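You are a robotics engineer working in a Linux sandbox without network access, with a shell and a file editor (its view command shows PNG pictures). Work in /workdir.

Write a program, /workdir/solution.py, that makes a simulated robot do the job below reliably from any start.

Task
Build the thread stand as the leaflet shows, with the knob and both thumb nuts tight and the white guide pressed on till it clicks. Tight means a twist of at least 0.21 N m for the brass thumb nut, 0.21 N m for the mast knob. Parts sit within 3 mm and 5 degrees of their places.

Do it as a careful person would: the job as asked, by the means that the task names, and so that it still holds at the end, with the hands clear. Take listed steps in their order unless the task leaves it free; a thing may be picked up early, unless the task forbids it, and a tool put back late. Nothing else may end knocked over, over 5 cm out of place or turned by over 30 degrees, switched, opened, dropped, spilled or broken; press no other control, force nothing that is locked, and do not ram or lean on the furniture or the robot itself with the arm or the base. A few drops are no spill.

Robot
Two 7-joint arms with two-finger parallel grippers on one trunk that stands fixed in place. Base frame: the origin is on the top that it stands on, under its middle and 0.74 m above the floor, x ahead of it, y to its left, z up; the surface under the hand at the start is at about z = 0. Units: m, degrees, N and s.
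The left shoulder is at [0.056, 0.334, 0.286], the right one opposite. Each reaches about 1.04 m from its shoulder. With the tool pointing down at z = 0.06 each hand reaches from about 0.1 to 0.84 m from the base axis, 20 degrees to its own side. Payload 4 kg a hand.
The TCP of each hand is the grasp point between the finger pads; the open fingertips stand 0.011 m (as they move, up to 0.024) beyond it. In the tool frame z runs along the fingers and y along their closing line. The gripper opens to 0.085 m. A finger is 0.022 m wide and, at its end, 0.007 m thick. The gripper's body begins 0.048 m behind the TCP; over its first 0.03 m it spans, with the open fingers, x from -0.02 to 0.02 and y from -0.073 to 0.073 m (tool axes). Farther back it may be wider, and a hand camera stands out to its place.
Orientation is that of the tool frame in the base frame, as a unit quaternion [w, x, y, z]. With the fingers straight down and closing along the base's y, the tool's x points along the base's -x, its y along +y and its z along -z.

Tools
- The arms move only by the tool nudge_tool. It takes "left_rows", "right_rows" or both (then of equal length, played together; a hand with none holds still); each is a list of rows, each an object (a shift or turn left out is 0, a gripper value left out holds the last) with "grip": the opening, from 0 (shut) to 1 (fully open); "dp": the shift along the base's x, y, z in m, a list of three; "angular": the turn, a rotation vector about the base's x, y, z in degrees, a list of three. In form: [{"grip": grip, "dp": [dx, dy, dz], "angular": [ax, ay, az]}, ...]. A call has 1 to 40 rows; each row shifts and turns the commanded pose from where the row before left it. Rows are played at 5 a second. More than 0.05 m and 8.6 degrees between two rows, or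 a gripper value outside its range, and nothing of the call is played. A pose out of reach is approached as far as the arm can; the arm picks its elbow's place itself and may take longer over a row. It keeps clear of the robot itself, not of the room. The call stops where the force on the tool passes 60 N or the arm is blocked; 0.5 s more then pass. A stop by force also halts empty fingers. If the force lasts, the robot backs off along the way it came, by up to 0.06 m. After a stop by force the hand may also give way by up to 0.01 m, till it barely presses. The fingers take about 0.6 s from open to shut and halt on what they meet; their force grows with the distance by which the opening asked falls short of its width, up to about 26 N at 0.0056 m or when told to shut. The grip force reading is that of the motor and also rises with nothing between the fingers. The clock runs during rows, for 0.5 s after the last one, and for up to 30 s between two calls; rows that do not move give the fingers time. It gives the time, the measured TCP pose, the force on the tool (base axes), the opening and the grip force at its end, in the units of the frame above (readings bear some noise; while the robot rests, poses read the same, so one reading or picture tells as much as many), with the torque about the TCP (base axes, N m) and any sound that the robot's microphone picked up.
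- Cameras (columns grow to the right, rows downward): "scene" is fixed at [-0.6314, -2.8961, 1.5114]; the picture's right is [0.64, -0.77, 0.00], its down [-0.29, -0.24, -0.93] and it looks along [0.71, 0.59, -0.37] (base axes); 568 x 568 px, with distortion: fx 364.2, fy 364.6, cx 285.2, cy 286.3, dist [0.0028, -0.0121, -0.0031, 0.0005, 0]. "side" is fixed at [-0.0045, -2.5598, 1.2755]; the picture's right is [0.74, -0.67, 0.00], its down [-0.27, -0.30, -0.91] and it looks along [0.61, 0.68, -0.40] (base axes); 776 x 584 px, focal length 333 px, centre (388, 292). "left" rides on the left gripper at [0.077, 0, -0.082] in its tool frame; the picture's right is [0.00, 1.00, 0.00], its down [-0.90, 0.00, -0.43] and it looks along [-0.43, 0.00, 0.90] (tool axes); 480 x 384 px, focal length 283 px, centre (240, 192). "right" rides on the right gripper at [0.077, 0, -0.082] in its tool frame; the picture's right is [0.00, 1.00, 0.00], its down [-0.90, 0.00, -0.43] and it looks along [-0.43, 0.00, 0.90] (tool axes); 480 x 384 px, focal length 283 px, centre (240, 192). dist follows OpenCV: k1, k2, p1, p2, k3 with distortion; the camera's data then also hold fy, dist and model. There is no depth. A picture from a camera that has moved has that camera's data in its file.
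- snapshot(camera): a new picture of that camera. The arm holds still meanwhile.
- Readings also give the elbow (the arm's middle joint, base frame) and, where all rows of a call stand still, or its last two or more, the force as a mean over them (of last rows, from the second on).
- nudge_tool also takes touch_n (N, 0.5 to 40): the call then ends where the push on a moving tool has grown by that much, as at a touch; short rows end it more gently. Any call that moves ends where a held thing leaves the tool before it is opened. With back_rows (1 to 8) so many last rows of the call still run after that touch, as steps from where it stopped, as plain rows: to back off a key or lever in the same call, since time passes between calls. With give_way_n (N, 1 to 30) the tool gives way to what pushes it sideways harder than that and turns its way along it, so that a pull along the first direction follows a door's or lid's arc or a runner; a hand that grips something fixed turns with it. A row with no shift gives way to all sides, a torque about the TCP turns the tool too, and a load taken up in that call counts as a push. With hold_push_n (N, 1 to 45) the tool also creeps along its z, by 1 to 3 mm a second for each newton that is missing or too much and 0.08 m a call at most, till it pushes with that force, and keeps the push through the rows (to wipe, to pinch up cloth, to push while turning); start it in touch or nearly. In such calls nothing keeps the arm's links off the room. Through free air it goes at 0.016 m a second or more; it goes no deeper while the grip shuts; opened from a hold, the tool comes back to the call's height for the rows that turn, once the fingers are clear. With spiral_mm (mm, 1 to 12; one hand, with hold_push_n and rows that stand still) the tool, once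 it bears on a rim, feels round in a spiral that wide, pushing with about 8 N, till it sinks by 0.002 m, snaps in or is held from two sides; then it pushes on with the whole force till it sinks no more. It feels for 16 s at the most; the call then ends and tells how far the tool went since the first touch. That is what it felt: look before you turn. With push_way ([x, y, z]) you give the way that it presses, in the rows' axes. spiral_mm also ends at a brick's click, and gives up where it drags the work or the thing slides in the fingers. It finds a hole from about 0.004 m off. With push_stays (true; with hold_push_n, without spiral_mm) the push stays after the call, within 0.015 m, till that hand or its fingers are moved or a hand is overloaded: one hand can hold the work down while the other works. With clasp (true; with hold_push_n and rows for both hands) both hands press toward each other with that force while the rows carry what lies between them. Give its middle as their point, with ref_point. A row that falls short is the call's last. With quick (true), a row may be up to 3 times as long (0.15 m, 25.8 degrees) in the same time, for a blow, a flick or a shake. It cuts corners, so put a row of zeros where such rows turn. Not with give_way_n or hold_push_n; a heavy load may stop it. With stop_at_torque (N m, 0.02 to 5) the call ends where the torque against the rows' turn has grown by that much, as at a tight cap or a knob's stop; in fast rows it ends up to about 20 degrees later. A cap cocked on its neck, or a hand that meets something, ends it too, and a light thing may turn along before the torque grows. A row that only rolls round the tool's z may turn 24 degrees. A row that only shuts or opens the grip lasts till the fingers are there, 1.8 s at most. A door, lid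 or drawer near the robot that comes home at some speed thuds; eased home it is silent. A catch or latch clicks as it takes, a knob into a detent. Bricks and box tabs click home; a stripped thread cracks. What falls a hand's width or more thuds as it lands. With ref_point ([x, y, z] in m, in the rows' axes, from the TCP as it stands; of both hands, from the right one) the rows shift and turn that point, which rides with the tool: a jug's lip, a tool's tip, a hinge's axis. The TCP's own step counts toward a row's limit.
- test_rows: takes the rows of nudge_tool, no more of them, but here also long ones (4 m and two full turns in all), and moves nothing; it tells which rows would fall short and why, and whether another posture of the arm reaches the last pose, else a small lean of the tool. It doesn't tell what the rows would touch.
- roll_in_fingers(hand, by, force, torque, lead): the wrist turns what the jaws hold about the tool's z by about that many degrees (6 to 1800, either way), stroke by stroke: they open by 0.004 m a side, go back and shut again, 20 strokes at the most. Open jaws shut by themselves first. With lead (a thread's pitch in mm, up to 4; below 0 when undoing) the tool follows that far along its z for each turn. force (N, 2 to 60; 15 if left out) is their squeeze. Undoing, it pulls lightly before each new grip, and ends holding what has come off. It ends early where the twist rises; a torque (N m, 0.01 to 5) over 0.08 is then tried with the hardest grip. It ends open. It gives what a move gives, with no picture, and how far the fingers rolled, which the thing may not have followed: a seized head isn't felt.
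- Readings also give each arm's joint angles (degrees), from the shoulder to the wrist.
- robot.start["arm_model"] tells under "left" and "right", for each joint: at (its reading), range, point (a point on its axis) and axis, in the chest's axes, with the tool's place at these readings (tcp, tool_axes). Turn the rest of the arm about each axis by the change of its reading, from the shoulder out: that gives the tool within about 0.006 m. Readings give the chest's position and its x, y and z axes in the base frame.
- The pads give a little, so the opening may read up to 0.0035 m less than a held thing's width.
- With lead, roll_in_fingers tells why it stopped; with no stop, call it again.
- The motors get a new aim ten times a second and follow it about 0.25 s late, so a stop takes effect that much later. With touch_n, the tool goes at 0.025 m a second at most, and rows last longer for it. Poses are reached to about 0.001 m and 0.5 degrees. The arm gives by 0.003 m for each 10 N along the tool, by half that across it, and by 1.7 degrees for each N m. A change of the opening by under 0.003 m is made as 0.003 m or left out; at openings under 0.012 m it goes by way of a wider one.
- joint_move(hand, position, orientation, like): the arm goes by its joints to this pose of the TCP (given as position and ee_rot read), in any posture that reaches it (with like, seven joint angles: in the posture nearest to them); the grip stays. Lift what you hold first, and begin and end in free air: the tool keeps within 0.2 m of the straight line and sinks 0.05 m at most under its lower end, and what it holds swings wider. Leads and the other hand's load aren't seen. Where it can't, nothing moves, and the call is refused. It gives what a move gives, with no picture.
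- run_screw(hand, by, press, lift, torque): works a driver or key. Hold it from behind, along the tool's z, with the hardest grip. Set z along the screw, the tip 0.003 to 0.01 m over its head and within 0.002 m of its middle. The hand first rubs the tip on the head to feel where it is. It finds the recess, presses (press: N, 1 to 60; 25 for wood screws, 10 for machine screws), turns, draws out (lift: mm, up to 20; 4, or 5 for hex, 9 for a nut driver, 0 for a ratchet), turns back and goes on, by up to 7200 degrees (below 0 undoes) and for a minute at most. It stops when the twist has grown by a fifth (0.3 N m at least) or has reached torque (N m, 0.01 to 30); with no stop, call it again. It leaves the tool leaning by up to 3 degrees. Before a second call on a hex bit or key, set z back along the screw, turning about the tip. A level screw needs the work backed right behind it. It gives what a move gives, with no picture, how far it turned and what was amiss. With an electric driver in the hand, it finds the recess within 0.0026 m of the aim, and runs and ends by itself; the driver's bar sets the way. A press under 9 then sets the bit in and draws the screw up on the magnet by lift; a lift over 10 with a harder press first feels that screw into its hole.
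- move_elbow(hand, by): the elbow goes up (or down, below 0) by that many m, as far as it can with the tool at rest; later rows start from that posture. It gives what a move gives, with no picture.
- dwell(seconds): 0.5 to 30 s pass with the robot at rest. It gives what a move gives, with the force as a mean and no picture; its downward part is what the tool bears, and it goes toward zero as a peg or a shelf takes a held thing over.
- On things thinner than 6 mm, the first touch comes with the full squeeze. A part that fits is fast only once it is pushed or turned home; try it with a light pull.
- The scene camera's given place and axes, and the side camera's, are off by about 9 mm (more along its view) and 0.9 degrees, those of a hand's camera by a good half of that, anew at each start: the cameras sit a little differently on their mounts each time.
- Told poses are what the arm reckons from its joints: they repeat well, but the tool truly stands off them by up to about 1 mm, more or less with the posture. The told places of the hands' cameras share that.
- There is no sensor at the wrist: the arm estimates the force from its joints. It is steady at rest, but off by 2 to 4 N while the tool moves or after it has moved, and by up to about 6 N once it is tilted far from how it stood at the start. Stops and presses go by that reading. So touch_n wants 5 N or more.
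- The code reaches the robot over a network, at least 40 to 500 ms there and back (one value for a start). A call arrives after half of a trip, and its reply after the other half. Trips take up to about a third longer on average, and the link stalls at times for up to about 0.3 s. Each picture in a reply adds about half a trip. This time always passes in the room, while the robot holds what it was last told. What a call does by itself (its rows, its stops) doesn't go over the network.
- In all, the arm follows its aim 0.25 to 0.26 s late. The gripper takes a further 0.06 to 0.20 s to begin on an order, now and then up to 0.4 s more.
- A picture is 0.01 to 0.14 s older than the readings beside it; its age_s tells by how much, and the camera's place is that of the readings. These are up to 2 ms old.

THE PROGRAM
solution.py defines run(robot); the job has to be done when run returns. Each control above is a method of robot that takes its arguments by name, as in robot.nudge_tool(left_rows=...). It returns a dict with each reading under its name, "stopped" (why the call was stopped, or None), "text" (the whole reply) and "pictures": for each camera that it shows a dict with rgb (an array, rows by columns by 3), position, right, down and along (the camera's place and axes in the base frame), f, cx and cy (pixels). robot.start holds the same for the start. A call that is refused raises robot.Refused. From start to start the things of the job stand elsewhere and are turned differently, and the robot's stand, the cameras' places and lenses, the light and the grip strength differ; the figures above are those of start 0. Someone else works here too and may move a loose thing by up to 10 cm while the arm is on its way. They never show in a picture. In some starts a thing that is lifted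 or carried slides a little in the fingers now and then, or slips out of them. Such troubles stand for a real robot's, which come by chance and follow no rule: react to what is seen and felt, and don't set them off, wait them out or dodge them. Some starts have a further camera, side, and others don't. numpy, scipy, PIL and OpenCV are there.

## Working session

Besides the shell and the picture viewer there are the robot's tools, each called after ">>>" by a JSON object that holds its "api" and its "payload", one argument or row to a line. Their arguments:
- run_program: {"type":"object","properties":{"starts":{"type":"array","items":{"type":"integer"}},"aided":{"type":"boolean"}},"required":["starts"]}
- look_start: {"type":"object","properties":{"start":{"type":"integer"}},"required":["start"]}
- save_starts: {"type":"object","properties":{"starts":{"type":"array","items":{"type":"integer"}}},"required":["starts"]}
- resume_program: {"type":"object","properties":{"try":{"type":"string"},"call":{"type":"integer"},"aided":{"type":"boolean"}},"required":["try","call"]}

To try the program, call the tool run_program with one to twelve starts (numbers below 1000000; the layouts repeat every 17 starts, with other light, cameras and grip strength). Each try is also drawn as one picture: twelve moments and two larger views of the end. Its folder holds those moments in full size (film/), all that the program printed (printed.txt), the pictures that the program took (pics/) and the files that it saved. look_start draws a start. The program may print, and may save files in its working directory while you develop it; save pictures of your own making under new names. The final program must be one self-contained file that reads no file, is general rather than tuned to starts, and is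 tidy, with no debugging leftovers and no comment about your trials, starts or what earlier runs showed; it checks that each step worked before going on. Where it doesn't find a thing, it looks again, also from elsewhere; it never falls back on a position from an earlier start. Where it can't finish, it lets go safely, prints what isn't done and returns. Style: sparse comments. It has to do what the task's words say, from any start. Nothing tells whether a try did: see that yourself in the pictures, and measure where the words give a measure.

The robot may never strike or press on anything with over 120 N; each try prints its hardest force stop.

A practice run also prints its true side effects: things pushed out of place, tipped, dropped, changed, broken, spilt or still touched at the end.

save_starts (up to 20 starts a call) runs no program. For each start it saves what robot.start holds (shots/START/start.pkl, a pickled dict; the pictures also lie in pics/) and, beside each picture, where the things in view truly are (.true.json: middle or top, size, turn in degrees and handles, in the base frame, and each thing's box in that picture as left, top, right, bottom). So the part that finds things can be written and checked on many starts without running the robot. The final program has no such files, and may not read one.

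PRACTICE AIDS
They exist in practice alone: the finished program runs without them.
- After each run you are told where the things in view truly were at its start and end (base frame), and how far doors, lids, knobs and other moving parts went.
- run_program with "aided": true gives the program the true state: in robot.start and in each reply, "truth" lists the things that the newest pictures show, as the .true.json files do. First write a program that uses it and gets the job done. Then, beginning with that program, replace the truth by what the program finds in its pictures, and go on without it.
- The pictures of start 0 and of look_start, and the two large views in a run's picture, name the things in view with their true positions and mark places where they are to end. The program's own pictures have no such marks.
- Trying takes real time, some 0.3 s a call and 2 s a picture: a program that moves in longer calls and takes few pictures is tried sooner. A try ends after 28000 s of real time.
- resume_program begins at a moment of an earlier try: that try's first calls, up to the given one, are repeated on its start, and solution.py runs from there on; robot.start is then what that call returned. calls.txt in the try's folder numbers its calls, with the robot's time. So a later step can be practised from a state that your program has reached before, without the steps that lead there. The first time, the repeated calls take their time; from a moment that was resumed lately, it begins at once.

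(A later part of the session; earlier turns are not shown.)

```bash
cd /workdir && cat src/a_head* src/b_shapes* src/c_parts*
```

```text
"""Builds the thread stand: finds each part with the hand cameras, fits it, and checks it."""
import contextlib
import copy
import functools
import itertools

import cv2
import numpy as np
from scipy.spatial import ConvexHull
from scipy.spatial.transform import Rotation

MM = 1e-3
EX, EY, EZ = np.eye(3)
DOWN = np.diag([1.0, -1, -1])


class Trouble(Exception):
    """A step went wrong; it may be tried again."""


@contextlib.contextmanager
def reported():
    try:
        yield
    except Trouble as trouble:
        print(trouble)


# ---------------------------------------------------------------- geometry

def norm(v):
    return np.sqrt((np.asarray(v) ** 2).sum(-1))


def unit(v):
    return np.asarray(v) / (norm(v)[..., None] + 1e-12)


def turn(axis, degrees):
    return cv2.Rodrigues(unit(axis) * np.radians(degrees))[0]


def rotation_vector(R):
    return Rotation.from_matrix(R).as_rotvec(degrees=True)


def bearing(v):
    return np.degrees(np.arctan2(v[1], v[0]))


def angle(a, b):
    return np.degrees(np.arccos(np.clip(unit(a) @ unit(b), -1, 1)))


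def wrap(degrees, period=360):
    return (degrees + period / 2) % period - period / 2


def swing(a, b):
    """The least rotation that takes direction a to direction b."""
    axis = np.cross(a, b)
    if norm(axis) < 1e-9:
        axis = np.cross(a, EX if abs(a[0]) < 0.9 else EY)
    return turn(axis, angle(a, b))


def grid(*ticks):
    return np.stack(np.meshgrid(*ticks, indexing='ij'), -1).reshape(-1, len(ticks))


class Pose:
    def __init__(self, p=(0, 0, 0), R=np.eye(3)):
        self.p, self.R = np.array(p, float), np.array(R, float)

    def __mul__(self, other):
        return Pose(self.p + self.R @ other.p, self.R @ other.R)

    def __call__(self, points):
        return np.asarray(points) @ self.R.T + self.p

    @property
    def z(self):
        return self.R[:, 2]

    def inv(self):
        return Pose(-self.R.T @ self.p, self.R.T)

    def local(self, points):
        return (np.asarray(points) - self.p) @ self.R

    def shifted(self, d):
        return Pose(self.p + d, self.R)

    def up(self, dz):
        return self.shifted(dz * EZ)

    def turned(self, R, about):
        return Pose(about + R @ (self.p - about), R @ self.R)

    def degrees_to(self, other):
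        return np.degrees(np.arccos(np.clip(((self.R * other.R).sum() - 1) / 2, -1, 1)))

    def toward(self, other, share):
        w = rotation_vector(other.R @ self.R.T)
        return Pose(self.p + share * (other.p - self.p), turn(w, share * norm(w)) @ self.R)


def at(x, y, z, yaw=0):
    return Pose(np.array([x, y, z]) * MM, turn(EZ, yaw))


# ---------------------------------------------------------------- shapes (sizes in mm)

class Turned:
    """A solid of revolution; its profile (r, z) runs from the bottom outward, up and inward."""

    def __init__(self, profile, at=(0, 0, 0)):
        self.at = np.array(at) * MM
        self.profile = V = np.array(profile, float) * MM
        step = np.roll(V, -1, 0) - V
        self.normals = unit(np.c_[step[:, 1], -step[:, 0]])
        self.z0 = V[:, 1].min() - MM
        cells = np.round((V - [0, self.z0]) * 5000).astype(np.int32)
        self.grid = np.zeros(cells.max(0)[::-1] + 6, np.uint8)
        cv2.fillPoly(self.grid, [cells], 1)
        self.grid = cv2.erode(self.grid, np.ones((3, 3), np.uint8))

    def inside(self, P):
        P = P - self.at
        col = (np.hypot(P[..., 0], P[..., 1]) * 5000 + 0.5).astype(int)
        row = ((P[..., 2] - self.z0) * 5000 + 0.5).astype(int)
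        return self.grid[row.clip(0, len(self.grid) - 1), col.clip(0, self.grid.shape[1] - 1)] > 0

    def edges(self, eye, spacing):
        """Points, tangents and the normals of the faces on either side, for rims and limbs."""
        eye = eye - self.at
        out = []
        for k, (r, z) in enumerate(self.profile):
            before, after = self.normals[k - 1], self.normals[k]
            if r > 0:
                t = np.linspace(0, 2 * np.pi, max(12, int(2 * np.pi * r / spacing)), endpoint=False)
                e = np.c_[np.cos(t), np.sin(t), 0 * t]
                out.append((r * e + z * EZ, e[:, [1, 0, 2]] * [-1, 1, 0],
                            before[0] * e + before[1] * EZ, after[0] * e + after[1] * EZ))
            r2, z2 = self.profile[(k + 1) % len(self.profile)]
            count = int(np.hypot(r2 - r, z2 - z) / spacing)
            if after[0] < 0.05 or not count:
                continue
            cosine = (after[0] * r + after[1] * (z - eye[2])) / (after[0] * np.hypot(*eye[:2]) + 1e-9)
            for side in (-1, 1) if abs(cosine) < 1 else ():
                t = np.arctan2(eye[1], eye[0]) + side * np.arccos(cosine)
                e = np.array([np.cos(t), np.sin(t), 0])
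                a, b = r * e + z * EZ, r2 * e + z2 * EZ
                P = a + (np.arange(count)[:, None] + 0.5) / count * (b - a)
                n, lean = after[0] * e + after[1] * EZ, 0.01 * unit(eye - P)
                out.append((P, np.tile(unit(b - a), (count, 1)), n + lean, n - lean))
        P, T, A, B = map(np.vstack, zip(*out))
        return P + self.at, T, A, B

    def surface(self, spacing):
        out = []
        for a, b, n in zip(self.profile, np.roll(self.profile, -1, 0), self.normals):
            count = max(1, int(round(norm(b - a) / spacing)))
            for r, z in a + np.arange(count)[:, None] / count * (b - a) if max(a[0], b[0]) > 0 else ():
                t = np.linspace(0, 2 * np.pi, max(1, int(np.ceil(2 * np.pi * r / spacing))), endpoint=False)
                out.append(np.c_[r * np.cos(t), r * np.sin(t), z + 0 * t])
        return np.vstack(out) + self.at


class Block:
    """A box from z0 to z1 with edges of radius soft; hole is the half width and depth of a square one."""

    def __init__(self, half_x, half_y, z0, z1, hole=(0, 0), at=(0, 0), soft=0.3):
        self.mid = np.array([*at, (z0 + z1) / 2]) * MM
        self.half = np.array([half_x, half_y, (z1 - z0) / 2]) * MM
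        self.hole, self.soft = np.array(hole) * MM, soft * MM

    def inside(self, P):
        Q = P - self.mid
        hollow = (abs(Q[..., :2]) < self.hole[0]).all(-1) & (Q[..., 2] > self.half[2] - self.hole[1])
        return (norm(np.maximum(abs(Q) - self.half + self.soft, 0)) < self.soft - 0.2 * MM) & ~hollow

    def edges(self, eye, spacing):
        axes, lines = np.eye(3), []
        for k, s, t in itertools.product(range(3), (-1, 1), (-1, 1)):
            a, b = s * axes[k - 1], t * axes[k - 2]
            core = (a + b) * (self.half - self.soft)
            sight = eye - self.mid - core
            out = unit(a + b if (sight @ a) * (sight @ b) > 0 else abs(sight @ b) * a + abs(sight @ a) * b)
            lines.append((core + self.soft * out, axes[k], self.half[k] - 2 * self.soft, a, b))
        for a, b in ((EX, EY), (EY, EX), (-EX, EY), (-EY, EX)) if self.hole[0] else ():
            lines.append((a * self.hole[0] + self.half[2] * EZ, b, self.hole[0], EZ, -a))
        counts = [max(1, int(2 * line[2] / spacing)) for line in lines]
        mid, T, half, A, B = (np.repeat(column, counts, 0) for column in zip(*lines))
        along = np.concatenate([(2 * np.arange(n) + 1) / n - 1 for n in counts]) * half
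        return self.mid + mid + along[:, None] * T, T, A, B

    def surface(self, spacing):
        Q = grid(*[np.linspace(-1, 1, 1 + int(np.ceil(2 * h / spacing))) for h in self.half])
        return self.mid + Q[abs(Q).max(1) > 0.999] * self.half


class Boxes:
    """Boxes given as x0, x1, y0, y1, z0, z1 and, perhaps, the radius of their edges along z."""

    def __init__(self, boxes):
        spans = np.array([box[:6] for box in boxes]).reshape(-1, 3, 2) * MM
        self.round = np.array([sum(box[6:]) for box in boxes]) * MM
        self.mid, half = spans.mean(2), np.ptp(spans, axis=2) / 2
        self.corners = self.mid[:, None] + grid((-1, 1), (-1, 1), (-1, 1)) * half[:, None]
        self.core = half - self.round[:, None] * [1, 1, 0]

    def gaps(self, P):
        x, y, z = np.maximum(abs(P.T[:, :, None] - self.mid.T[:, None]) - self.core.T[:, None], 0)
        return np.sqrt((np.maximum(np.sqrt(x * x + y * y) - self.round, 0) ** 2 + z * z).min(1))


class Shape:
    def __init__(self, *solids, spacing=3):
        self.solids = solids
        skins = [s.surface(spacing * MM) for s in solids]
        self.skin = np.vstack(skins)
        self.spans = np.array([(P.min(0), P.max(0)) for P in skins])
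        self.hull = self.skin[ConvexHull(self.skin).vertices]
        self.height = self.skin[:, 2].max()
        self.middle = (self.skin.min(0) + self.skin.max(0)) / 2
        self.radius = norm(self.skin - self.middle).max()
        self.bounds = Boxes([np.c_[self.skin.min(0), self.skin.max(0)].ravel() / MM])

    def inside(self, P):
        return np.any([s.inside(P) for s in self.solids], 0)

    def hides(self, P, eye):
        """Which of the points lie behind this shape as seen from eye."""
        way = unit(eye - P) + 1e-9
        ends = (self.spans[:, :, None] - P) / way
        firsts, lasts = ends.min(1).max(2).clip(0.8 * MM), np.minimum(ends.max(1).min(2), norm(eye - P))
        hidden = np.zeros(len(P), bool)
        for k in np.nonzero((firsts < lasts).any(1))[0]:
            hit = firsts[k] < lasts[k]
            steps = firsts[k, hit, None] + (lasts - firsts)[k, hit, None] * (np.arange(16) / 16) ** 1.6
            hidden[hit] |= self.solids[k].inside(P[hit, None] + steps[..., None] * way[hit, None]).any(1)
        return hidden

    def outline(self, eye, spacing):
        """The edges seen from eye: points, tangents, and outward normals (zero on inner creases)."""
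        P, T, A, B = map(np.vstack, zip(*[s.edges(eye, spacing) for s in self.solids]))
        front_a, front_b = ((eye - P) * A).sum(1) > 0, ((eye - P) * B).sum(1) > 0
        rim = front_a != front_b
        keep = (rim | (front_a & front_b & ((A * B).sum(1) < 0.75))) & (P[:, 2] > -MM)
        P, T, N = P[keep], T[keep], (unit(A + B) * rim[:, None])[keep]
        seen = ~self.hides(P, eye)
        return P[seen], T[seen], N[seen]


def rod(r, z0, z1, at=(0, 0, 0)):
    return Turned([(0, z0), (r, z0), (r, z1), (0, z1)], at)


def ring(inner, outer, z0, z1, at=(0, 0, 0)):
    return Turned([(inner, z0), (outer, z0), (outer, z1), (inner, z1)], at)


# ---------------------------------------------------------------- the kit

class Kind:
    """A kind of part; the pads may close on it at the heights in holds.

    tint bounds log(red / green), log(blue / green) and log(green), all against the board's wood.
    rests are the tilts at which it lies still, asides those at which it may be put down (from a small
    one it rocks upright). turns is its symmetry (0: round); a reversible part is the same upside down."""

    def __init__(self, name, shape, tint=None, holds=(), rests=(0,), asides=(0,),
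                 turns=0, screwed=False, reversible=False):
        self.name, self.shape, self.turns, self.rests, self.screwed = name, shape, turns, rests, screwed
        self.reversible = reversible
        self.tint, self.holds, self.width = np.array(tint), np.array(holds) * MM, np.ptp(shape.skin[:, 1])
        self.asides, self.leans = asides, () if turns else (14, 35) if shape.radius < 0.02 else (14,)
        self.rolls, self.lengthwise = not turns and max(rests) > 0, EX if turns == 2 else EZ

    def attitudes(self, tilt, yaw=None):
        """The ways in which it may be turned at this tilt; with yaw, only those along that line."""
        step = 360 if tilt % 180 == 0 else 45 if tilt in self.leans else 15
        yaws = range(0, 360, step) if yaw is None else (yaw, yaw + 180)
        return [turn(EZ, yaw) @ turn(EY, tilt) for yaw in yaws]

    def all_attitudes(self):
        for tilt in range(0, 91 if self.reversible else 181, 15):
            yaws = np.linspace(0, 360, max(1, round(24 * np.sin(np.radians(tilt)))), endpoint=False)
            for yaw, roll in grid(yaws, np.arange(0, 360 / self.turns, 45) - 45 if self.turns else [0]):
                yield turn(EZ, yaw) @ turn(EY, tilt) @ turn(EZ, roll) @ swing(self.lengthwise, EZ)


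class Thing:
    """Something on the bench. It has a seat once it is built in; while it is lost it has no pose, only haunts."""

    def __init__(self, kind, pose=None, leaning=False, racked=False):
        self.kind, self.shape, self.pose, self.leaning, self.racked = kind, kind.shape, pose, leaning, racked
        self.views, self.score, self.seat, self.haunts = [], 0, None, []

    def become(self, other):
        vars(self).update(vars(other))

    def leave(self):
        self.haunts = self.haunts[-1:] + [Thing(self.kind, self.pose, self.leaning, self.racked)]
        self.racked = False

    def lose(self):
        self.leave()
        self.pose = None

    @property
    def middle(self):
        return self.pose(self.shape.middle)


def grey(darkest, brightest):
    return (-0.25, -0.04), (0.12, 0.42), (darkest, brightest)


ANY = (-5, 5)
GREEN = (-0.7, -0.15), (-0.02, 0.32), ANY
CONE = Shape(Turned([(19, 0), (29, 0), (29, 5.5), (28.6, 5.6), (20.2, 99), (11, 100.5),
                     (11, 112), (7.5, 112), (7.5, 90)]))
GUIDE = Kind('china guide', Shape(Turned([(3.8, 0), (9, 0), (9, 11.6), (6.4, 15.2), (6.4, 16.2), (9, 19.5), (9, 23.9),
                                          (0, 23.9), (0, 12), (3, 12)])), grey(-0.3, 5), [11], (0, 90, 180), (0, 90))
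DISC = Kind('tension disc', Shape(Turned([(4, 0), (15, 0.9), (15, 3.5), (4, 4.4)])),
            grey(-1, 5), [2.5], reversible=True)
SPRING = Kind('tension spring', Shape(ring(4.5, 6.6, 0, 17.8)),
              grey(-5, -0.5), [13, 9], (0, 90), (0, 90), reversible=True)
NUT = Kind('brass thumb nut', Shape(Turned([(2.7, 0), (7, 0), (7, 4), (13.6, 4), (13.6, 14), (2.7, 14)])),
           ((-0.22, 0.25), (-1.1, -0.19), ANY), [10], (0, 90, 180), (0, 22, 90), screwed=True)
PAD = Kind('cork pad', Shape(ring(4.4, 29, 0, 9.6)),
           ((0.055, 0.17), (-0.26, -0.07), ANY), [6], asides=(0, 20), reversible=True)
HOLDER = Kind('cone holder', Shape(Turned([(4.2, 0), (18.3, 0), (14.3, 40), (10.4, 41), (10.4, 54), (4.2, 54)])),
              ((-0.25, 0.05), (0.03, 0.45), (-5, -0.7)), [49, 28], (0, 96, 180), (0, 96))
PURPLE = Kind('purple yarn cone', CONE, ((0, 0.45), (0.65, 1.3), ANY), [66, 80], (0, 95), (0, 95))
ORANGE = Kind('orange yarn cone', CONE, ((0.35, 0.85), (-1.4, -0.5), ANY), [66, 80], (0, 95), (0, 95))
GREEN_MAST = Kind('green mast', Shape(Block(5, 5, 0, 20), Block(9, 9, 20, 130, hole=(5.6, 20))),
                  GREEN, [110, 70], [90], (90, 65), turns=4)
SILVER_MAST = Kind('silver mast', Shape(Block(5, 5, 0, 20), Block(9, 9, 20, 120),
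                                        Block(5, 5, 120, 128), rod(2.5, 128, 138)),
                   ((-0.25, 0.06), (-0.03, 0.42), (-0.9, 5)), [104, 70], [90], (90, 65), turns=4)
GUIDE_ARM = Kind('guide arm', Shape(Block(57, 11, 0, 10, hole=(5.7, 11)),
                                    *[ring(4.5, 11, 1, 9, (x, 0, 0)) for x in (-66, 66)]),
                 GREEN, [6], turns=2, reversible=True)
KNOB = Kind('mast knob', Shape(Turned([(2.5, 0), (7.7, 0), (7.7, 11), (13.7, 11), (13.7, 22.5), (12.2, 24), (0, 24),
                                       (0, 10), (2.5, 10)])),
            ((0.4, 1.6), (0.15, 0.6), ANY), [19], (0, 62, 90, 180), (0, 12, 62, 90), screwed=True)

LEAD = 1.0 * MM
BOARD_TOP = 9 * MM
PLATE = Block(105, 75, -9, 13, soft=2)
POSTS = [solid for x in (-66, 66) for solid in
         (rod(9, 13, 23.8, (x, -52, 0)), rod(3, 23.8, 59, (x, -52, 0)), rod(4, 13, 89, (x, 32, 0)))]
POSTS += [rod(7, 13, 24, (0, -52, 0)), rod(3, 24, 35, (0, -52, 0)), Block(13, 13, 13, 37, (5.5, 20), (0, 32))]
BASE = Kind('base', Shape(PLATE, *POSTS, spacing=4))
BARE_PLATE = Shape(PLATE, spacing=20)
EASEL = (0, 155, -8, 1), (-10, 125, -40, -8), (-22, 90, -85, -40), (-37, 55, -140, -85)
LEAFLET = Kind('leaflet', Shape(*[Block(214, half, z0, z1, at=(0, y)) for y, half, z0, z1 in EASEL], spacing=10))
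RACK = Kind('rack', Shape(*[Block(14, 14, 0, 21, at=(x, -110)) for x in (-345, 345)],
                          *[Block(4, 22, 0, 8, at=(x, -122)) for x in (-35, 35)],
                          *[rod(*size, (s * x, -32, 0)) for size in ((7, 0, 10), (3, 10, 17))
                            for s in (-1, 1) for x in (155, 217, 275)]))
STOOLS = Kind('stools', Shape(*[Block(90, 100, -9, 110, at=(x, 415)) for x in (-650, 375)], spacing=10))

# Where the board holds the parts that come racked, from the middle of the base.
RACKED = [(DISC, at(s * x, -32, 10)) for s in (-1, 1) for x in (155, 217)]
RACKED += [(SPRING, at(x, -32, 10)) for x in (-275, 275)]
RACKED += [(GREEN_MAST, at(-345, -110, 1)), (SILVER_MAST, at(345, -110, 1)), (GUIDE_ARM, at(0, -122, 8))]
LOOSE = [PURPLE, ORANGE, KNOB, HOLDER, HOLDER, NUT, NUT, PAD, PAD, GUIDE]

# The leaflet's steps: the part, its place on the base, and the height (mm) of the post or socket that it goes on.
SIDES = (-66, 66)
STEPS = [(GUIDE, at(0, -52, 24), 35)]
STEPS += [(DISC, at(x, -52, z), 59) for x in SIDES for z in (24, 28.4)]
STEPS += [(kind, at(x, -52, z), 59) for kind, z in ((SPRING, 32.8), (NUT, 50.8)) for x in SIDES]
STEPS += [(kind, at(x, 32, z), 89) for kind, z in ((PAD, 13.6), (HOLDER, 23.8)) for x in SIDES]
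STEPS += [(PURPLE, at(-66, 32, 23.8), 89), (ORANGE, at(66, 32, 23.8), 89)]
STEPS += [(GREEN_MAST, at(0, 32, 17.8), 37.5), (SILVER_MAST, at(0, 32, 127.8), 147.8)]
STEPS += [(GUIDE_ARM, at(0, 32, 248), 266), (KNOB, at(0, 32, 258), 265)]
```

```bash
cd /workdir && cat src/d_view* src/e_arm*
```

```text
# ---------------------------------------------------------------- pictures

def sample(image, uv):
    flat = uv.reshape(len(uv), -1, 2).astype(np.float32)
    values = cv2.remap(image, flat, None, cv2.INTER_CUBIC, borderMode=cv2.BORDER_REPLICATE)
    return values.reshape(uv.shape[:-1] + image.shape[2:])


def robust_step(J, r, weight, scale, offset, sigma):
    """One Gauss-Newton step under a Cauchy loss and a Gaussian prior."""
    x = np.zeros(len(sigma))
    for _ in range(6):
        Jw = J.T * weight / (1 + ((r - J @ x) / scale) ** 2)
        x = np.linalg.solve(Jw @ J + np.diag(sigma ** -2.0), Jw @ r - offset / sigma ** 2)
    return x


class View:
    def __init__(self, picture, arm):
        self.arm, self.tool, self.width = arm, arm.pose, arm.width
        self.rgb, self.f = np.asarray(picture['rgb']), picture['f']
        self.centre = np.array([picture['cx'], picture['cy']]) - 0.5
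        U, _, V = np.linalg.svd(np.column_stack([picture[k] for k in ('right', 'down', 'along')]))
        self.told = Pose(picture['position'], U @ V)
        self.image = cv2.GaussianBlur(16 * np.sqrt(self.rgb.astype(np.float32) + 8), (0, 0), 0.7)
        gx, gy = (cv2.Scharr(self.image, -1, *d, scale=1 / 32) for d in ((1, 0), (0, 1)))
        xx, yy, xy = (gx * gx).sum(2), (gy * gy).sum(2), (gx * gy).sum(2)
        self.grain = np.sqrt(np.percentile(xx + yy, 40))
        self.lie = np.dstack([xx - yy, 2 * xy]) / (xx + yy + (2.5 * self.grain) ** 2)[..., None]
        logs = np.log(cv2.GaussianBlur(self.rgb.astype(np.float32), (0, 0), 0.9) + 4)
        self.colour = logs - logs[..., 1:2] * np.float32([1, 0, 1])
        self.colour = self.colour[..., [0, 2, 1]]
        self.remount()

    def project(self, P):
        q = self.camera.local(P)
        return self.f * q[..., :2] / q[..., 2:].clip(0.01) + self.centre

    def ray(self, uv):
        d = (np.asarray(uv) - self.centre) / self.f
        return unit(np.concatenate([d, np.ones_like(d[..., :1])], -1)) @ self.camera.R.T

    def at_height(self, uv, z):
        d, eye = self.ray(uv), self.camera.p
        return eye + d * (z - eye[2]) / d[..., 2:].clip(max=-0.05)

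    def remount(self):
        """Places the camera as it sits on the hand, and marks the pixels that the fingers leave free."""
        self.camera = self.told * self.arm.mount
        self.free = np.zeros(self.rgb.shape[:2], np.uint8)
        self.free[3:-3, 3:-3] = 1
        for corners in Boxes(fingers(self.width, self.width)).corners:
            hull = cv2.convexHull(np.round(self.project(self.tool(corners))).astype(np.int32))
            cv2.fillConvexPoly(self.free, hull, 0)
        self.free = cv2.erode(self.free, np.ones((5, 5), np.uint8))

    def pick(self, image, uv):
        pixel = np.round(uv).astype(int)
        return image[pixel[..., 1].clip(0, image.shape[0] - 1), pixel[..., 0].clip(0, image.shape[1] - 1)]

    def sees(self, P, others=()):
        seen = self.pick(self.free, self.project(P)) > 0
        if seen.any() and others:
            eye = self.camera.p
            middles = np.array([thing.middle for thing in others]) - eye
            misses = (middles ** 2).sum(1) - ((unit(P[seen] - eye) @ middles.T) ** 2).max(0)
            for thing, miss in zip(others, misses):
                if miss < thing.shape.radius ** 2:
                    seen &= ~thing.shape.hides(thing.pose.local(P), thing.pose.local(eye))
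        return seen

    def hull(self, shape, pose):
        return cv2.convexHull(self.project(pose(shape.hull)).astype(np.float32))[:, 0]

    def outline(self, shape, pose, others=(), held=False):
        """The visible edges: their points, pixels and image normals, and the share that is in sight."""
        eye = self.camera.p
        spacing = max(2 * norm(eye - pose(shape.middle)) / self.f, shape.radius / 30)
        P, T, N = shape.outline(pose.local(eye), spacing)
        P, T = pose(P), T @ pose.R.T
        seen = (abs(self.project(P) - self.centre) < self.centre - 3).all(1) if held else self.sees(P, others)
        if shape is BARE_PLATE:
            seen &= N.any(1)
        P, T = P[seen], T[seen]
        uv = self.project(P)
        return P, uv, unit(self.project(P + 1e-4 * T) - uv)[:, ::-1] * [1, -1], seen.sum() / max(1, len(seen))

    def agreement(self, uv, n):
        """How well the picture's edges lie along these: 1 at best, about 0 by chance. Rare directions count more."""
        twice = np.c_[n[:, 0] ** 2 - n[:, 1] ** 2, 2 * n[:, 0] * n[:, 1]]
        weight = 1.1 - twice @ twice.sum(0) / max(1, len(n))
        return (self.pick(self.lie, uv) * twice).sum(-1) @ weight / (weight.sum() + 1e-9)

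    def slide(self, shape, pose, others, span, held=False):
        """The best agreement as the outline slides by up to span times its size, and that shift."""
        _, uv, n, _ = self.outline(shape, pose, others, held)
        if len(uv) < 8:
            return 0, np.zeros(2)
        reach = min(16, round(span * self.size(shape, pose.p)))
        shifts = grid(*[np.arange(-reach, reach + 1, 1 + reach // 7)] * 2)
        few = slice(None, None, 1 + len(uv) // 120)
        scores = self.agreement(uv[few] + shifts[:, None], n[few])
        return scores.max(), shifts[scores.argmax()]

    def tinted(self, kind, colour):
        low, high = (kind.tint.T + self.arm.wood).astype(np.float32)
        return (np.minimum(colour - low, high - colour) / np.float32([0.04, 0.04, 0.2]) + 0.5).clip(0, 1).min(-1)

    def size(self, shape, point):
        return self.f * shape.radius / norm(point - self.camera.p)

    def free_of(self, leaflet):
        hull = np.round(self.hull(leaflet.shape, leaflet.pose)).astype(np.int32)
        return cv2.fillConvexPoly(self.free.copy(), hull, 0)

    def bars(self, kind, free):
        """The pixels and bearings of pairs of straight edges that are as long as the part and its width apart."""
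        along, across = np.arange(-60, 61) * 5 * MM, np.arange(-200, 201) * 1.5 * MM
        plane, found = grid(along, across, [0]).reshape(len(along), -1, 3), []
        reach = abs(along[40:81, None])
        kernel = (reach < 0.046) / 19 - (reach > 0.069) * 0.05
        for yaw in range(0, 180, 3):
            frame = Pose(self.at_height(self.centre, 0.02), turn(EZ, yaw))
            uv = self.project(frame(plane))
            x, y = unit(np.gradient(uv, axis=0)).transpose(2, 0, 1)
            edge = (self.pick(self.lie, uv) * np.dstack([y * y - x * x, -2 * x * y])).sum(-1) * self.pick(free, uv)
            line = cv2.dilate(cv2.filter2D(edge.clip(0) ** 2, -1, kernel), np.ones((1, 3)))
            pair = np.max([np.minimum(np.roll(line, k, 1), np.roll(line, -k, 1))
                           for k in round(kind.width / (3 * MM)) + np.arange(3)], 0)
            peaks = (pair >= cv2.dilate(pair, np.ones((21, 21)))) & (pair > 0.2)
            found += [(-score, yaw, *pixel) for score, pixel in zip(pair[peaks], uv[peaks])]
        bars = []
        for _, yaw, *pixel in sorted(found):
            if all(norm(other - pixel) > 20 or abs(wrap(yaw - way, 180)) > 20 for other, way in bars):
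                bars.append((np.array(pixel), yaw))
        return bars

    def spots(self, kind, free):
        """The pixels round which the picture has most of this kind's colour."""
        tint = self.tinted(kind, self.colour) * free
        size = self.size(kind.shape, self.at_height(self.centre, 0.02)) / 2
        tint = cv2.resize(tint, None, fx=0.5, fy=0.5, interpolation=cv2.INTER_AREA)
        peak = cv2.GaussianBlur(tint, (0, 0), 0.4 * size) - 0.8 * cv2.GaussianBlur(tint, (0, 0), size)
        rows, cols = np.nonzero((peak >= cv2.dilate(peak, np.ones((int(size) | 1,) * 2))) & (peak > 0.09))
        return [(pixel, None) for pixel in 2 * np.c_[cols, rows][np.argsort(-peak[rows, cols])] + 0.5]

    def cover(self, kind, pose, slide=0):
        """How well the kind's colour fills its silhouette and ends there, at the best shift (in its own sizes)."""
        hull = self.hull(kind.shape, pose)
        hull = np.vstack([hull, hull[:1]])
        arc = np.r_[0, np.cumsum(norm(np.diff(hull, axis=0)))]
        rim = np.column_stack([np.interp(np.arange(24) / 24 * arc[-1], arc, c) for c in hull.T])
        out = unit(np.roll(rim, -1, 0) - np.roll(rim, 1, 0))[:, ::-1] * [1, -1]
        breadth = ((rim - rim.mean(0)) * out).sum(1).min()
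        rings = rim + out * breadth * np.array([-0.55, -0.2, 0.25])[:, None, None]
        ticks = np.linspace(-1, 1, 9 if slide else 1) * slide * self.size(kind.shape, pose.p)
        shifts = grid(ticks, ticks)
        uv = rings + shifts[:, None, None]
        free = self.pick(self.free, uv)
        tint = (self.tinted(kind, self.pick(self.colour, uv)) * free).sum(2) / free.sum(2).clip(12)
        scores = tint @ ([0.2, 0.2, 0] if kind.turns else [0.5, 0.5, -0.8]) - 1e-4 * norm(shifts)
        return scores.max(), shifts[scores.argmax()]

    def offsets(self, uv, n, reach, mix):
        """How far along each normal the nearest strong edge lies, and how much it counts."""
        s = np.arange(-reach - 1, reach + 1.01, 0.5)
        line, side = uv[:, None] + s[:, None] * n[:, None], n[:, None, ::-1] * [1, -1]
        profile = sum(sample(self.image, line + k * side) for k in (-1, 0, 1)) @ mix / 3
        slope = norm(profile[:, 2:] - profile[:, :-2])
        before, here, after = slope[:, :-2], slope[:, 1:-1], slope[:, 2:]
        merit = np.sqrt(here) * ((here >= before) & (here > after)) * np.exp(-0.5 * (s[2:-2] / reach) ** 2)
        best = np.arange(len(uv)), merit.argmax(1)
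        a, b, c = before[best], here[best], after[best]
        offset = s[2:-2][best[1]] + (0.25 * (a - c) / (a - 2 * b + c - 1e-6)).clip(-0.5, 0.5)
        return offset, (merit[best] > 0) * b ** 2 / (b ** 2 + (3 * self.grain) ** 2)

    def support(self, uv, n, reach):
        """How plainly the picture has edges at these: below 0 if it has none."""
        if not len(uv):
            return 0
        offset, weight = self.offsets(uv, n, reach, np.eye(3))
        return (weight * np.exp(-offset ** 2) - 0.3).sum() / (len(uv) + 8)

    def match(self, shape, pose, reach, others=(), held=False):
        """Edge points, the pixels that each moves per metre, their offsets and their weights."""
        P, uv, n, _ = self.outline(shape, pose, others, held)
        if len(P) < 8:
            return np.zeros((0, 3)), np.zeros((0, 3)), np.zeros(0), np.zeros(0)
        mix = np.array([[1], [-1], [0]]) if shape is BARE_PLATE else np.eye(3)
        offset, weight = self.offsets(uv, n, reach, mix)
        q = self.camera.local(P)
        gain = np.c_[n, -(n * q[:, :2]).sum(1) / q[:, 2]] * self.f / q[:, 2:]
        return P, gain @ self.camera.R.T, offset, weight * min(8, 300 / len(P))


def fit(shape, seed, views, shift, tilt, frame=np.eye(3), reaches=(3, 2, 1.5), others=(), held=False, start=None):
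    """Fits a pose to the edges; shift (mm) and tilt (degrees) tell how far it may leave seed along frame's axes."""
    pivot = seed.local(views[0].tool.p) if held else shape.middle
    sigma = np.r_[np.broadcast_to(shift, 3) * MM, np.radians(np.broadcast_to(tilt, 3))] + 1e-7
    pose = start or seed
    for reach in reaches:
        centre = pose(pivot)
        P, gain, r, weight = map(np.concatenate, zip(*[v.match(shape, pose, reach, others, held) for v in views]))
        J = np.c_[gain @ frame, np.cross(P - centre, gain) @ frame]
        offset = np.r_[(centre - seed(pivot)) @ frame, np.radians(rotation_vector(pose.R @ seed.R.T)) @ frame]
        x = robust_step(J, r, weight, reach / 3, offset, sigma)
        pose = pose.turned(cv2.Rodrigues(frame @ x[3:])[0], centre).shifted(frame @ x[:3])
    return pose


def fit_held(shape, hold, view, jolted):
    """How a held part sits in the tool's frame. One view tells no depth, so it is taken to have slid only if it
    plainly has, and then downward or along the fingers; less is asked of one that has been jolted."""
    tool, seeds = view.tool, []
    slides = np.vstack([np.outer(np.arange(-9, 16) * MM, way) for way in (EZ, -tool.R[2] * [1, 0, 1])])
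    for pitch in range(-21, 22, 1 if shape.radius > 0.05 else 3):
        swung = hold.turned(turn(EY, pitch), np.zeros(3))
        P, _, n, _ = view.outline(shape, tool * swung, held=True)
        scores = view.agreement(view.project(P[::2] + (slides @ tool.R.T)[:, None]), n[::2])
        scores -= 12 * norm(slides) + 0.006 * abs(pitch)
        seeds.append((scores.max(), swung.shifted(slides[scores.argmax()])))
    frame = tool.R @ turn(EY, -43)
    near, far = (fit(shape, tool * seed, [view], (0.6, 0.15, 0.1), (0.3, 1, 0.3), frame, held=True)
                 for seed in (hold, max(seeds, key=lambda s: s[0])[1]))
    P, uv, n, _ = view.outline(shape, near, held=True)
    apart = np.sum(abs(((view.project(far(near.local(P))) - uv) * n).sum(1)) > 2.5)
    Q, *edges, _ = view.outline(shape, far, held=True)
    gain = view.agreement(*edges) * min(1, len(Q) / max(1, len(P))) ** 0.5 - view.agreement(uv, n)
    return tool.inv() * (far if apart > 5 and gain > (0.04 if jolted else 0.14) else near)


# ---------------------------------------------------------------- the arms

UPPER_ARM, FOREARM, HAND = 0.4208, 0.3143, 0.3095
LIMITS = np.array([(-160, 160), (-50, 118), (14, 143), (-165, 165), (8, 114), (-166, 166)])
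FULL_OPENING = 0.085
STROKE = 130  # degrees of roll either way in screwing
GIVE = 0.3 * MM  # per newton along the tool
LENS = Pose((0.077, 0, -0.082), turn(EY, -25.5) @ turn(EZ, 90))
HAND_BODY = [(-22, 22, -38, 38, -80, -48), (-41, 41, -41, 41, -110, -80, 36), (-46, 46, -46, 46, -350, -110, 44),
             (55, 100, -16, 16, -112, -74), (30, 80, -47, 47, -168, -112, 15), (-60, -30, -18, 18, -122, -84)]


def fingertip(width):
    """How far the fingertips stand beyond the TCP."""
    return np.sqrt(0.0575 ** 2 - (width / 2 - 0.0055) ** 2) - 0.033


def fingers(width, opening):
    """Boxes (mm) round the fingers as they go between width and opening."""
    tip, back, a, b = fingertip(width) / MM, fingertip(opening) / MM, width / 2 / MM, opening / 2 / MM
    one = [(-11, 11, a, b + 7.5, back - 38, tip), (-9, 9, a, b + 14, back - 38, tip - 9),
           (-15, 15, a, b + 34, back - 54, tip - 36), (-20, 20, a / 2, b / 3 + 60, -80, tip - 54)]
    return one + [(x0, x1, -y1, -y0, z0, z1) for x0, x1, y0, y1, z0, z1 in one]


def rolls(pose, degrees, step=23.5):
    count = int(abs(degrees) / step) + 1
    return [pose * at(0, 0, 0, degrees * (k + 1) / count) for k in range(count)]


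class Arm:
    def __init__(self, robot, hand):
        self.robot, self.hand = robot, hand
        points = np.array(robot.start['arm_model'][hand]['point']) + robot.start['chest position']
        self.shoulder = np.r_[points[0, :2], points[1, 2]]
        self.side = 1 if hand == 'left' else -1
        self.mount = Pose()
        self.wood = np.zeros(3)
        self.heard = ''
        self.read(robot.start)
        self.aim = self.pose

    def read(self, reply):
        w, x, y, z = reply[self.hand + '_ee_rot']
        self.pose = Pose(reply[self.hand + '_position'], Rotation.from_quat([x, y, z, w]).as_matrix())
        self.width = reply[self.hand + '_gripper_width']
        self.force = np.array(reply[self.hand + '_force'])
        self.joints = np.array(reply[self.hand + '_joint angles'])
        self.heard += str(reply.get('heard') or '')
        self.reply = reply
        return reply

    def posture(self, pose):
        """The elbow-up angles that come nearest to pose: swing, lean, elbow and the wrist's three."""
        wrist = pose.p - HAND * pose.z - self.shoulder
        d = np.clip(norm(wrist), 0.15, UPPER_ARM + FOREARM - 1e-4)
        elbow = np.degrees(np.arccos((d * d - UPPER_ARM ** 2 - FOREARM ** 2) / (2 * UPPER_ARM * FOREARM)))
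        rise = np.degrees(np.arccos((UPPER_ARM ** 2 + d * d - FOREARM ** 2) / (2 * UPPER_ARM * d)))
        lean = angle(wrist, EZ) - rise
        M = (turn(EZ, bearing(wrist)) @ turn(EY, lean + elbow)).T @ pose.R
        return np.array([bearing(wrist), lean, elbow, bearing(M[:, 2]), angle(M[:, 2], EZ),
                         bearing([M[2, 0], -M[2, 1]])])

    def reaches(self, pose):
        q = self.posture(pose)
        return bool(((q > LIMITS[:, 0]) & (q < LIMITS[:, 1])).all())

    def frames(self, q):
        """The tool's pose, the elbow and the wrist in posture q."""
        upper = turn(EZ, q[0]) @ turn(EY, q[1])
        lower = upper @ turn(EY, q[2])
        R = lower @ turn(EZ, q[3]) @ turn(EY, q[4]) @ turn(EZ, q[5] + 180)
        elbow = self.shoulder + UPPER_ARM * upper[:, 2]
        wrist = elbow + FOREARM * lower[:, 2]
        return Pose(wrist + HAND * R[:, 2], R), elbow, wrist

    def present_posture(self):
        q = self.posture(self.aim)
        q[5] += 360 * round((self.side * self.joints[6] - q[5]) / 360)
        return q

    @property
    def roll(self):
        return self.present_posture()[5]

    def play(self, poses, opening=None, then=None, **options):
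        """Leads the commanded pose through poses, one row each; tells why it stopped, if it did.

        The fingers go to opening in the first row, and to then in the last."""
        rows = [{'dp': (b.p - a.p).tolist(), 'angular': rotation_vector(b.R @ a.R.T).tolist()}
                for a, b in zip([self.aim, *poses], poses)]
        for row, width in ((rows[0], opening), (rows[-1], then)):
            if width is not None:
                row['grip'] = float(min(1, width / FULL_OPENING))
        for first in range(0, len(rows), 40):
            try:
                self.read(self.robot.nudge_tool(**{self.hand + '_rows': rows[first:first + 40]}, **options))
            except self.robot.Refused as refusal:
                self.aim = poses[first - 1] if first else self.aim
                raise Trouble(f'a move was refused: {refusal}')
            if self.reply['stopped']:
                self.aim = self.pose
                if 'touch_n' in options and len(poses) > 1:
                    way = unit(poses[-1].p - poses[-2].p)
                    self.aim = poses[-1].shifted(way * (way @ (self.pose.p - poses[-1].p)))
                return self.reply['stopped']
        self.aim = self.pose.up(-GIVE * self.force[2]) if 'hold_push_n' in options else poses[-1]

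    def line(self, goal, step=0.04, degrees=8, **options):
        count = int(max(norm(goal.p - self.aim.p) / step, self.aim.degrees_to(goal) / degrees)) + 1
        return self.play([self.aim.toward(goal, (k + 1) / count) for k in range(count)], **options)

    def retrace(self, way, aloft):
        """Goes back along a way that could not be followed to its end: to its start or, to stay aloft, to its top."""
        reached = np.argmin([norm(pose.p - self.aim.p) + pose.degrees_to(self.aim) * 2 * MM for pose in way])
        first = np.argmax([round(pose.p[2], 2) for pose in way[:reached + 1]]) if aloft else 0
        self.line(way[reached])
        self.reckon()
        self.play([self.aim.toward(way[reached], 0.5), *way[first:reached + 1][::-1]])
        self.reckon()

    def grip(self, opening):
        self.play([self.aim], opening)

    def push(self, newtons, rows=6, **options):
        self.play([self.aim] * rows, hold_push_n=newtons, push_way=[0, 0, -1], **options)

    def reckon(self):
        """In free air the commanded pose is near the measured one; tells by how much it was thought to differ."""
        off = norm(self.pose.p - self.aim.p) + self.pose.degrees_to(self.aim) * 2 * MM
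        self.aim = self.aim.toward(self.pose, 0.3 if off < 2.5 * MM else 1)
        return off

    def raise_elbow(self):
        """The elbow sags as the wrist rolls; routes count on its being up."""
        if norm(self.reply[self.hand + '_elbow'] - self.frames(self.present_posture())[1]) > 0.18:
            with contextlib.suppress(self.robot.Refused):
                self.read(self.robot.move_elbow(hand=self.hand, by=0.3))

    def swing_to(self, goal):
        """Goes to goal by the joints, into the elbow-up posture."""
        q = self.posture(goal)
        like = [-self.side * q[0], q[1], 0, q[2], self.side * q[3], q[4], self.side * q[5]]
        x, y, z, w = Rotation.from_matrix(goal.R).as_quat().tolist()
        try:
            self.read(self.robot.joint_move(hand=self.hand, position=goal.p.tolist(), orientation=[w, x, y, z],
                                            like=[float(a) for a in like]))
        except self.robot.Refused:
            return False
        self.aim = self.pose if self.reply['stopped'] else goal
        return not self.reply['stopped']

    def look(self):
        self.shot = self.robot.snapshot(camera=self.hand)
        return View(self.shot['pictures'][self.hand], self)
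```

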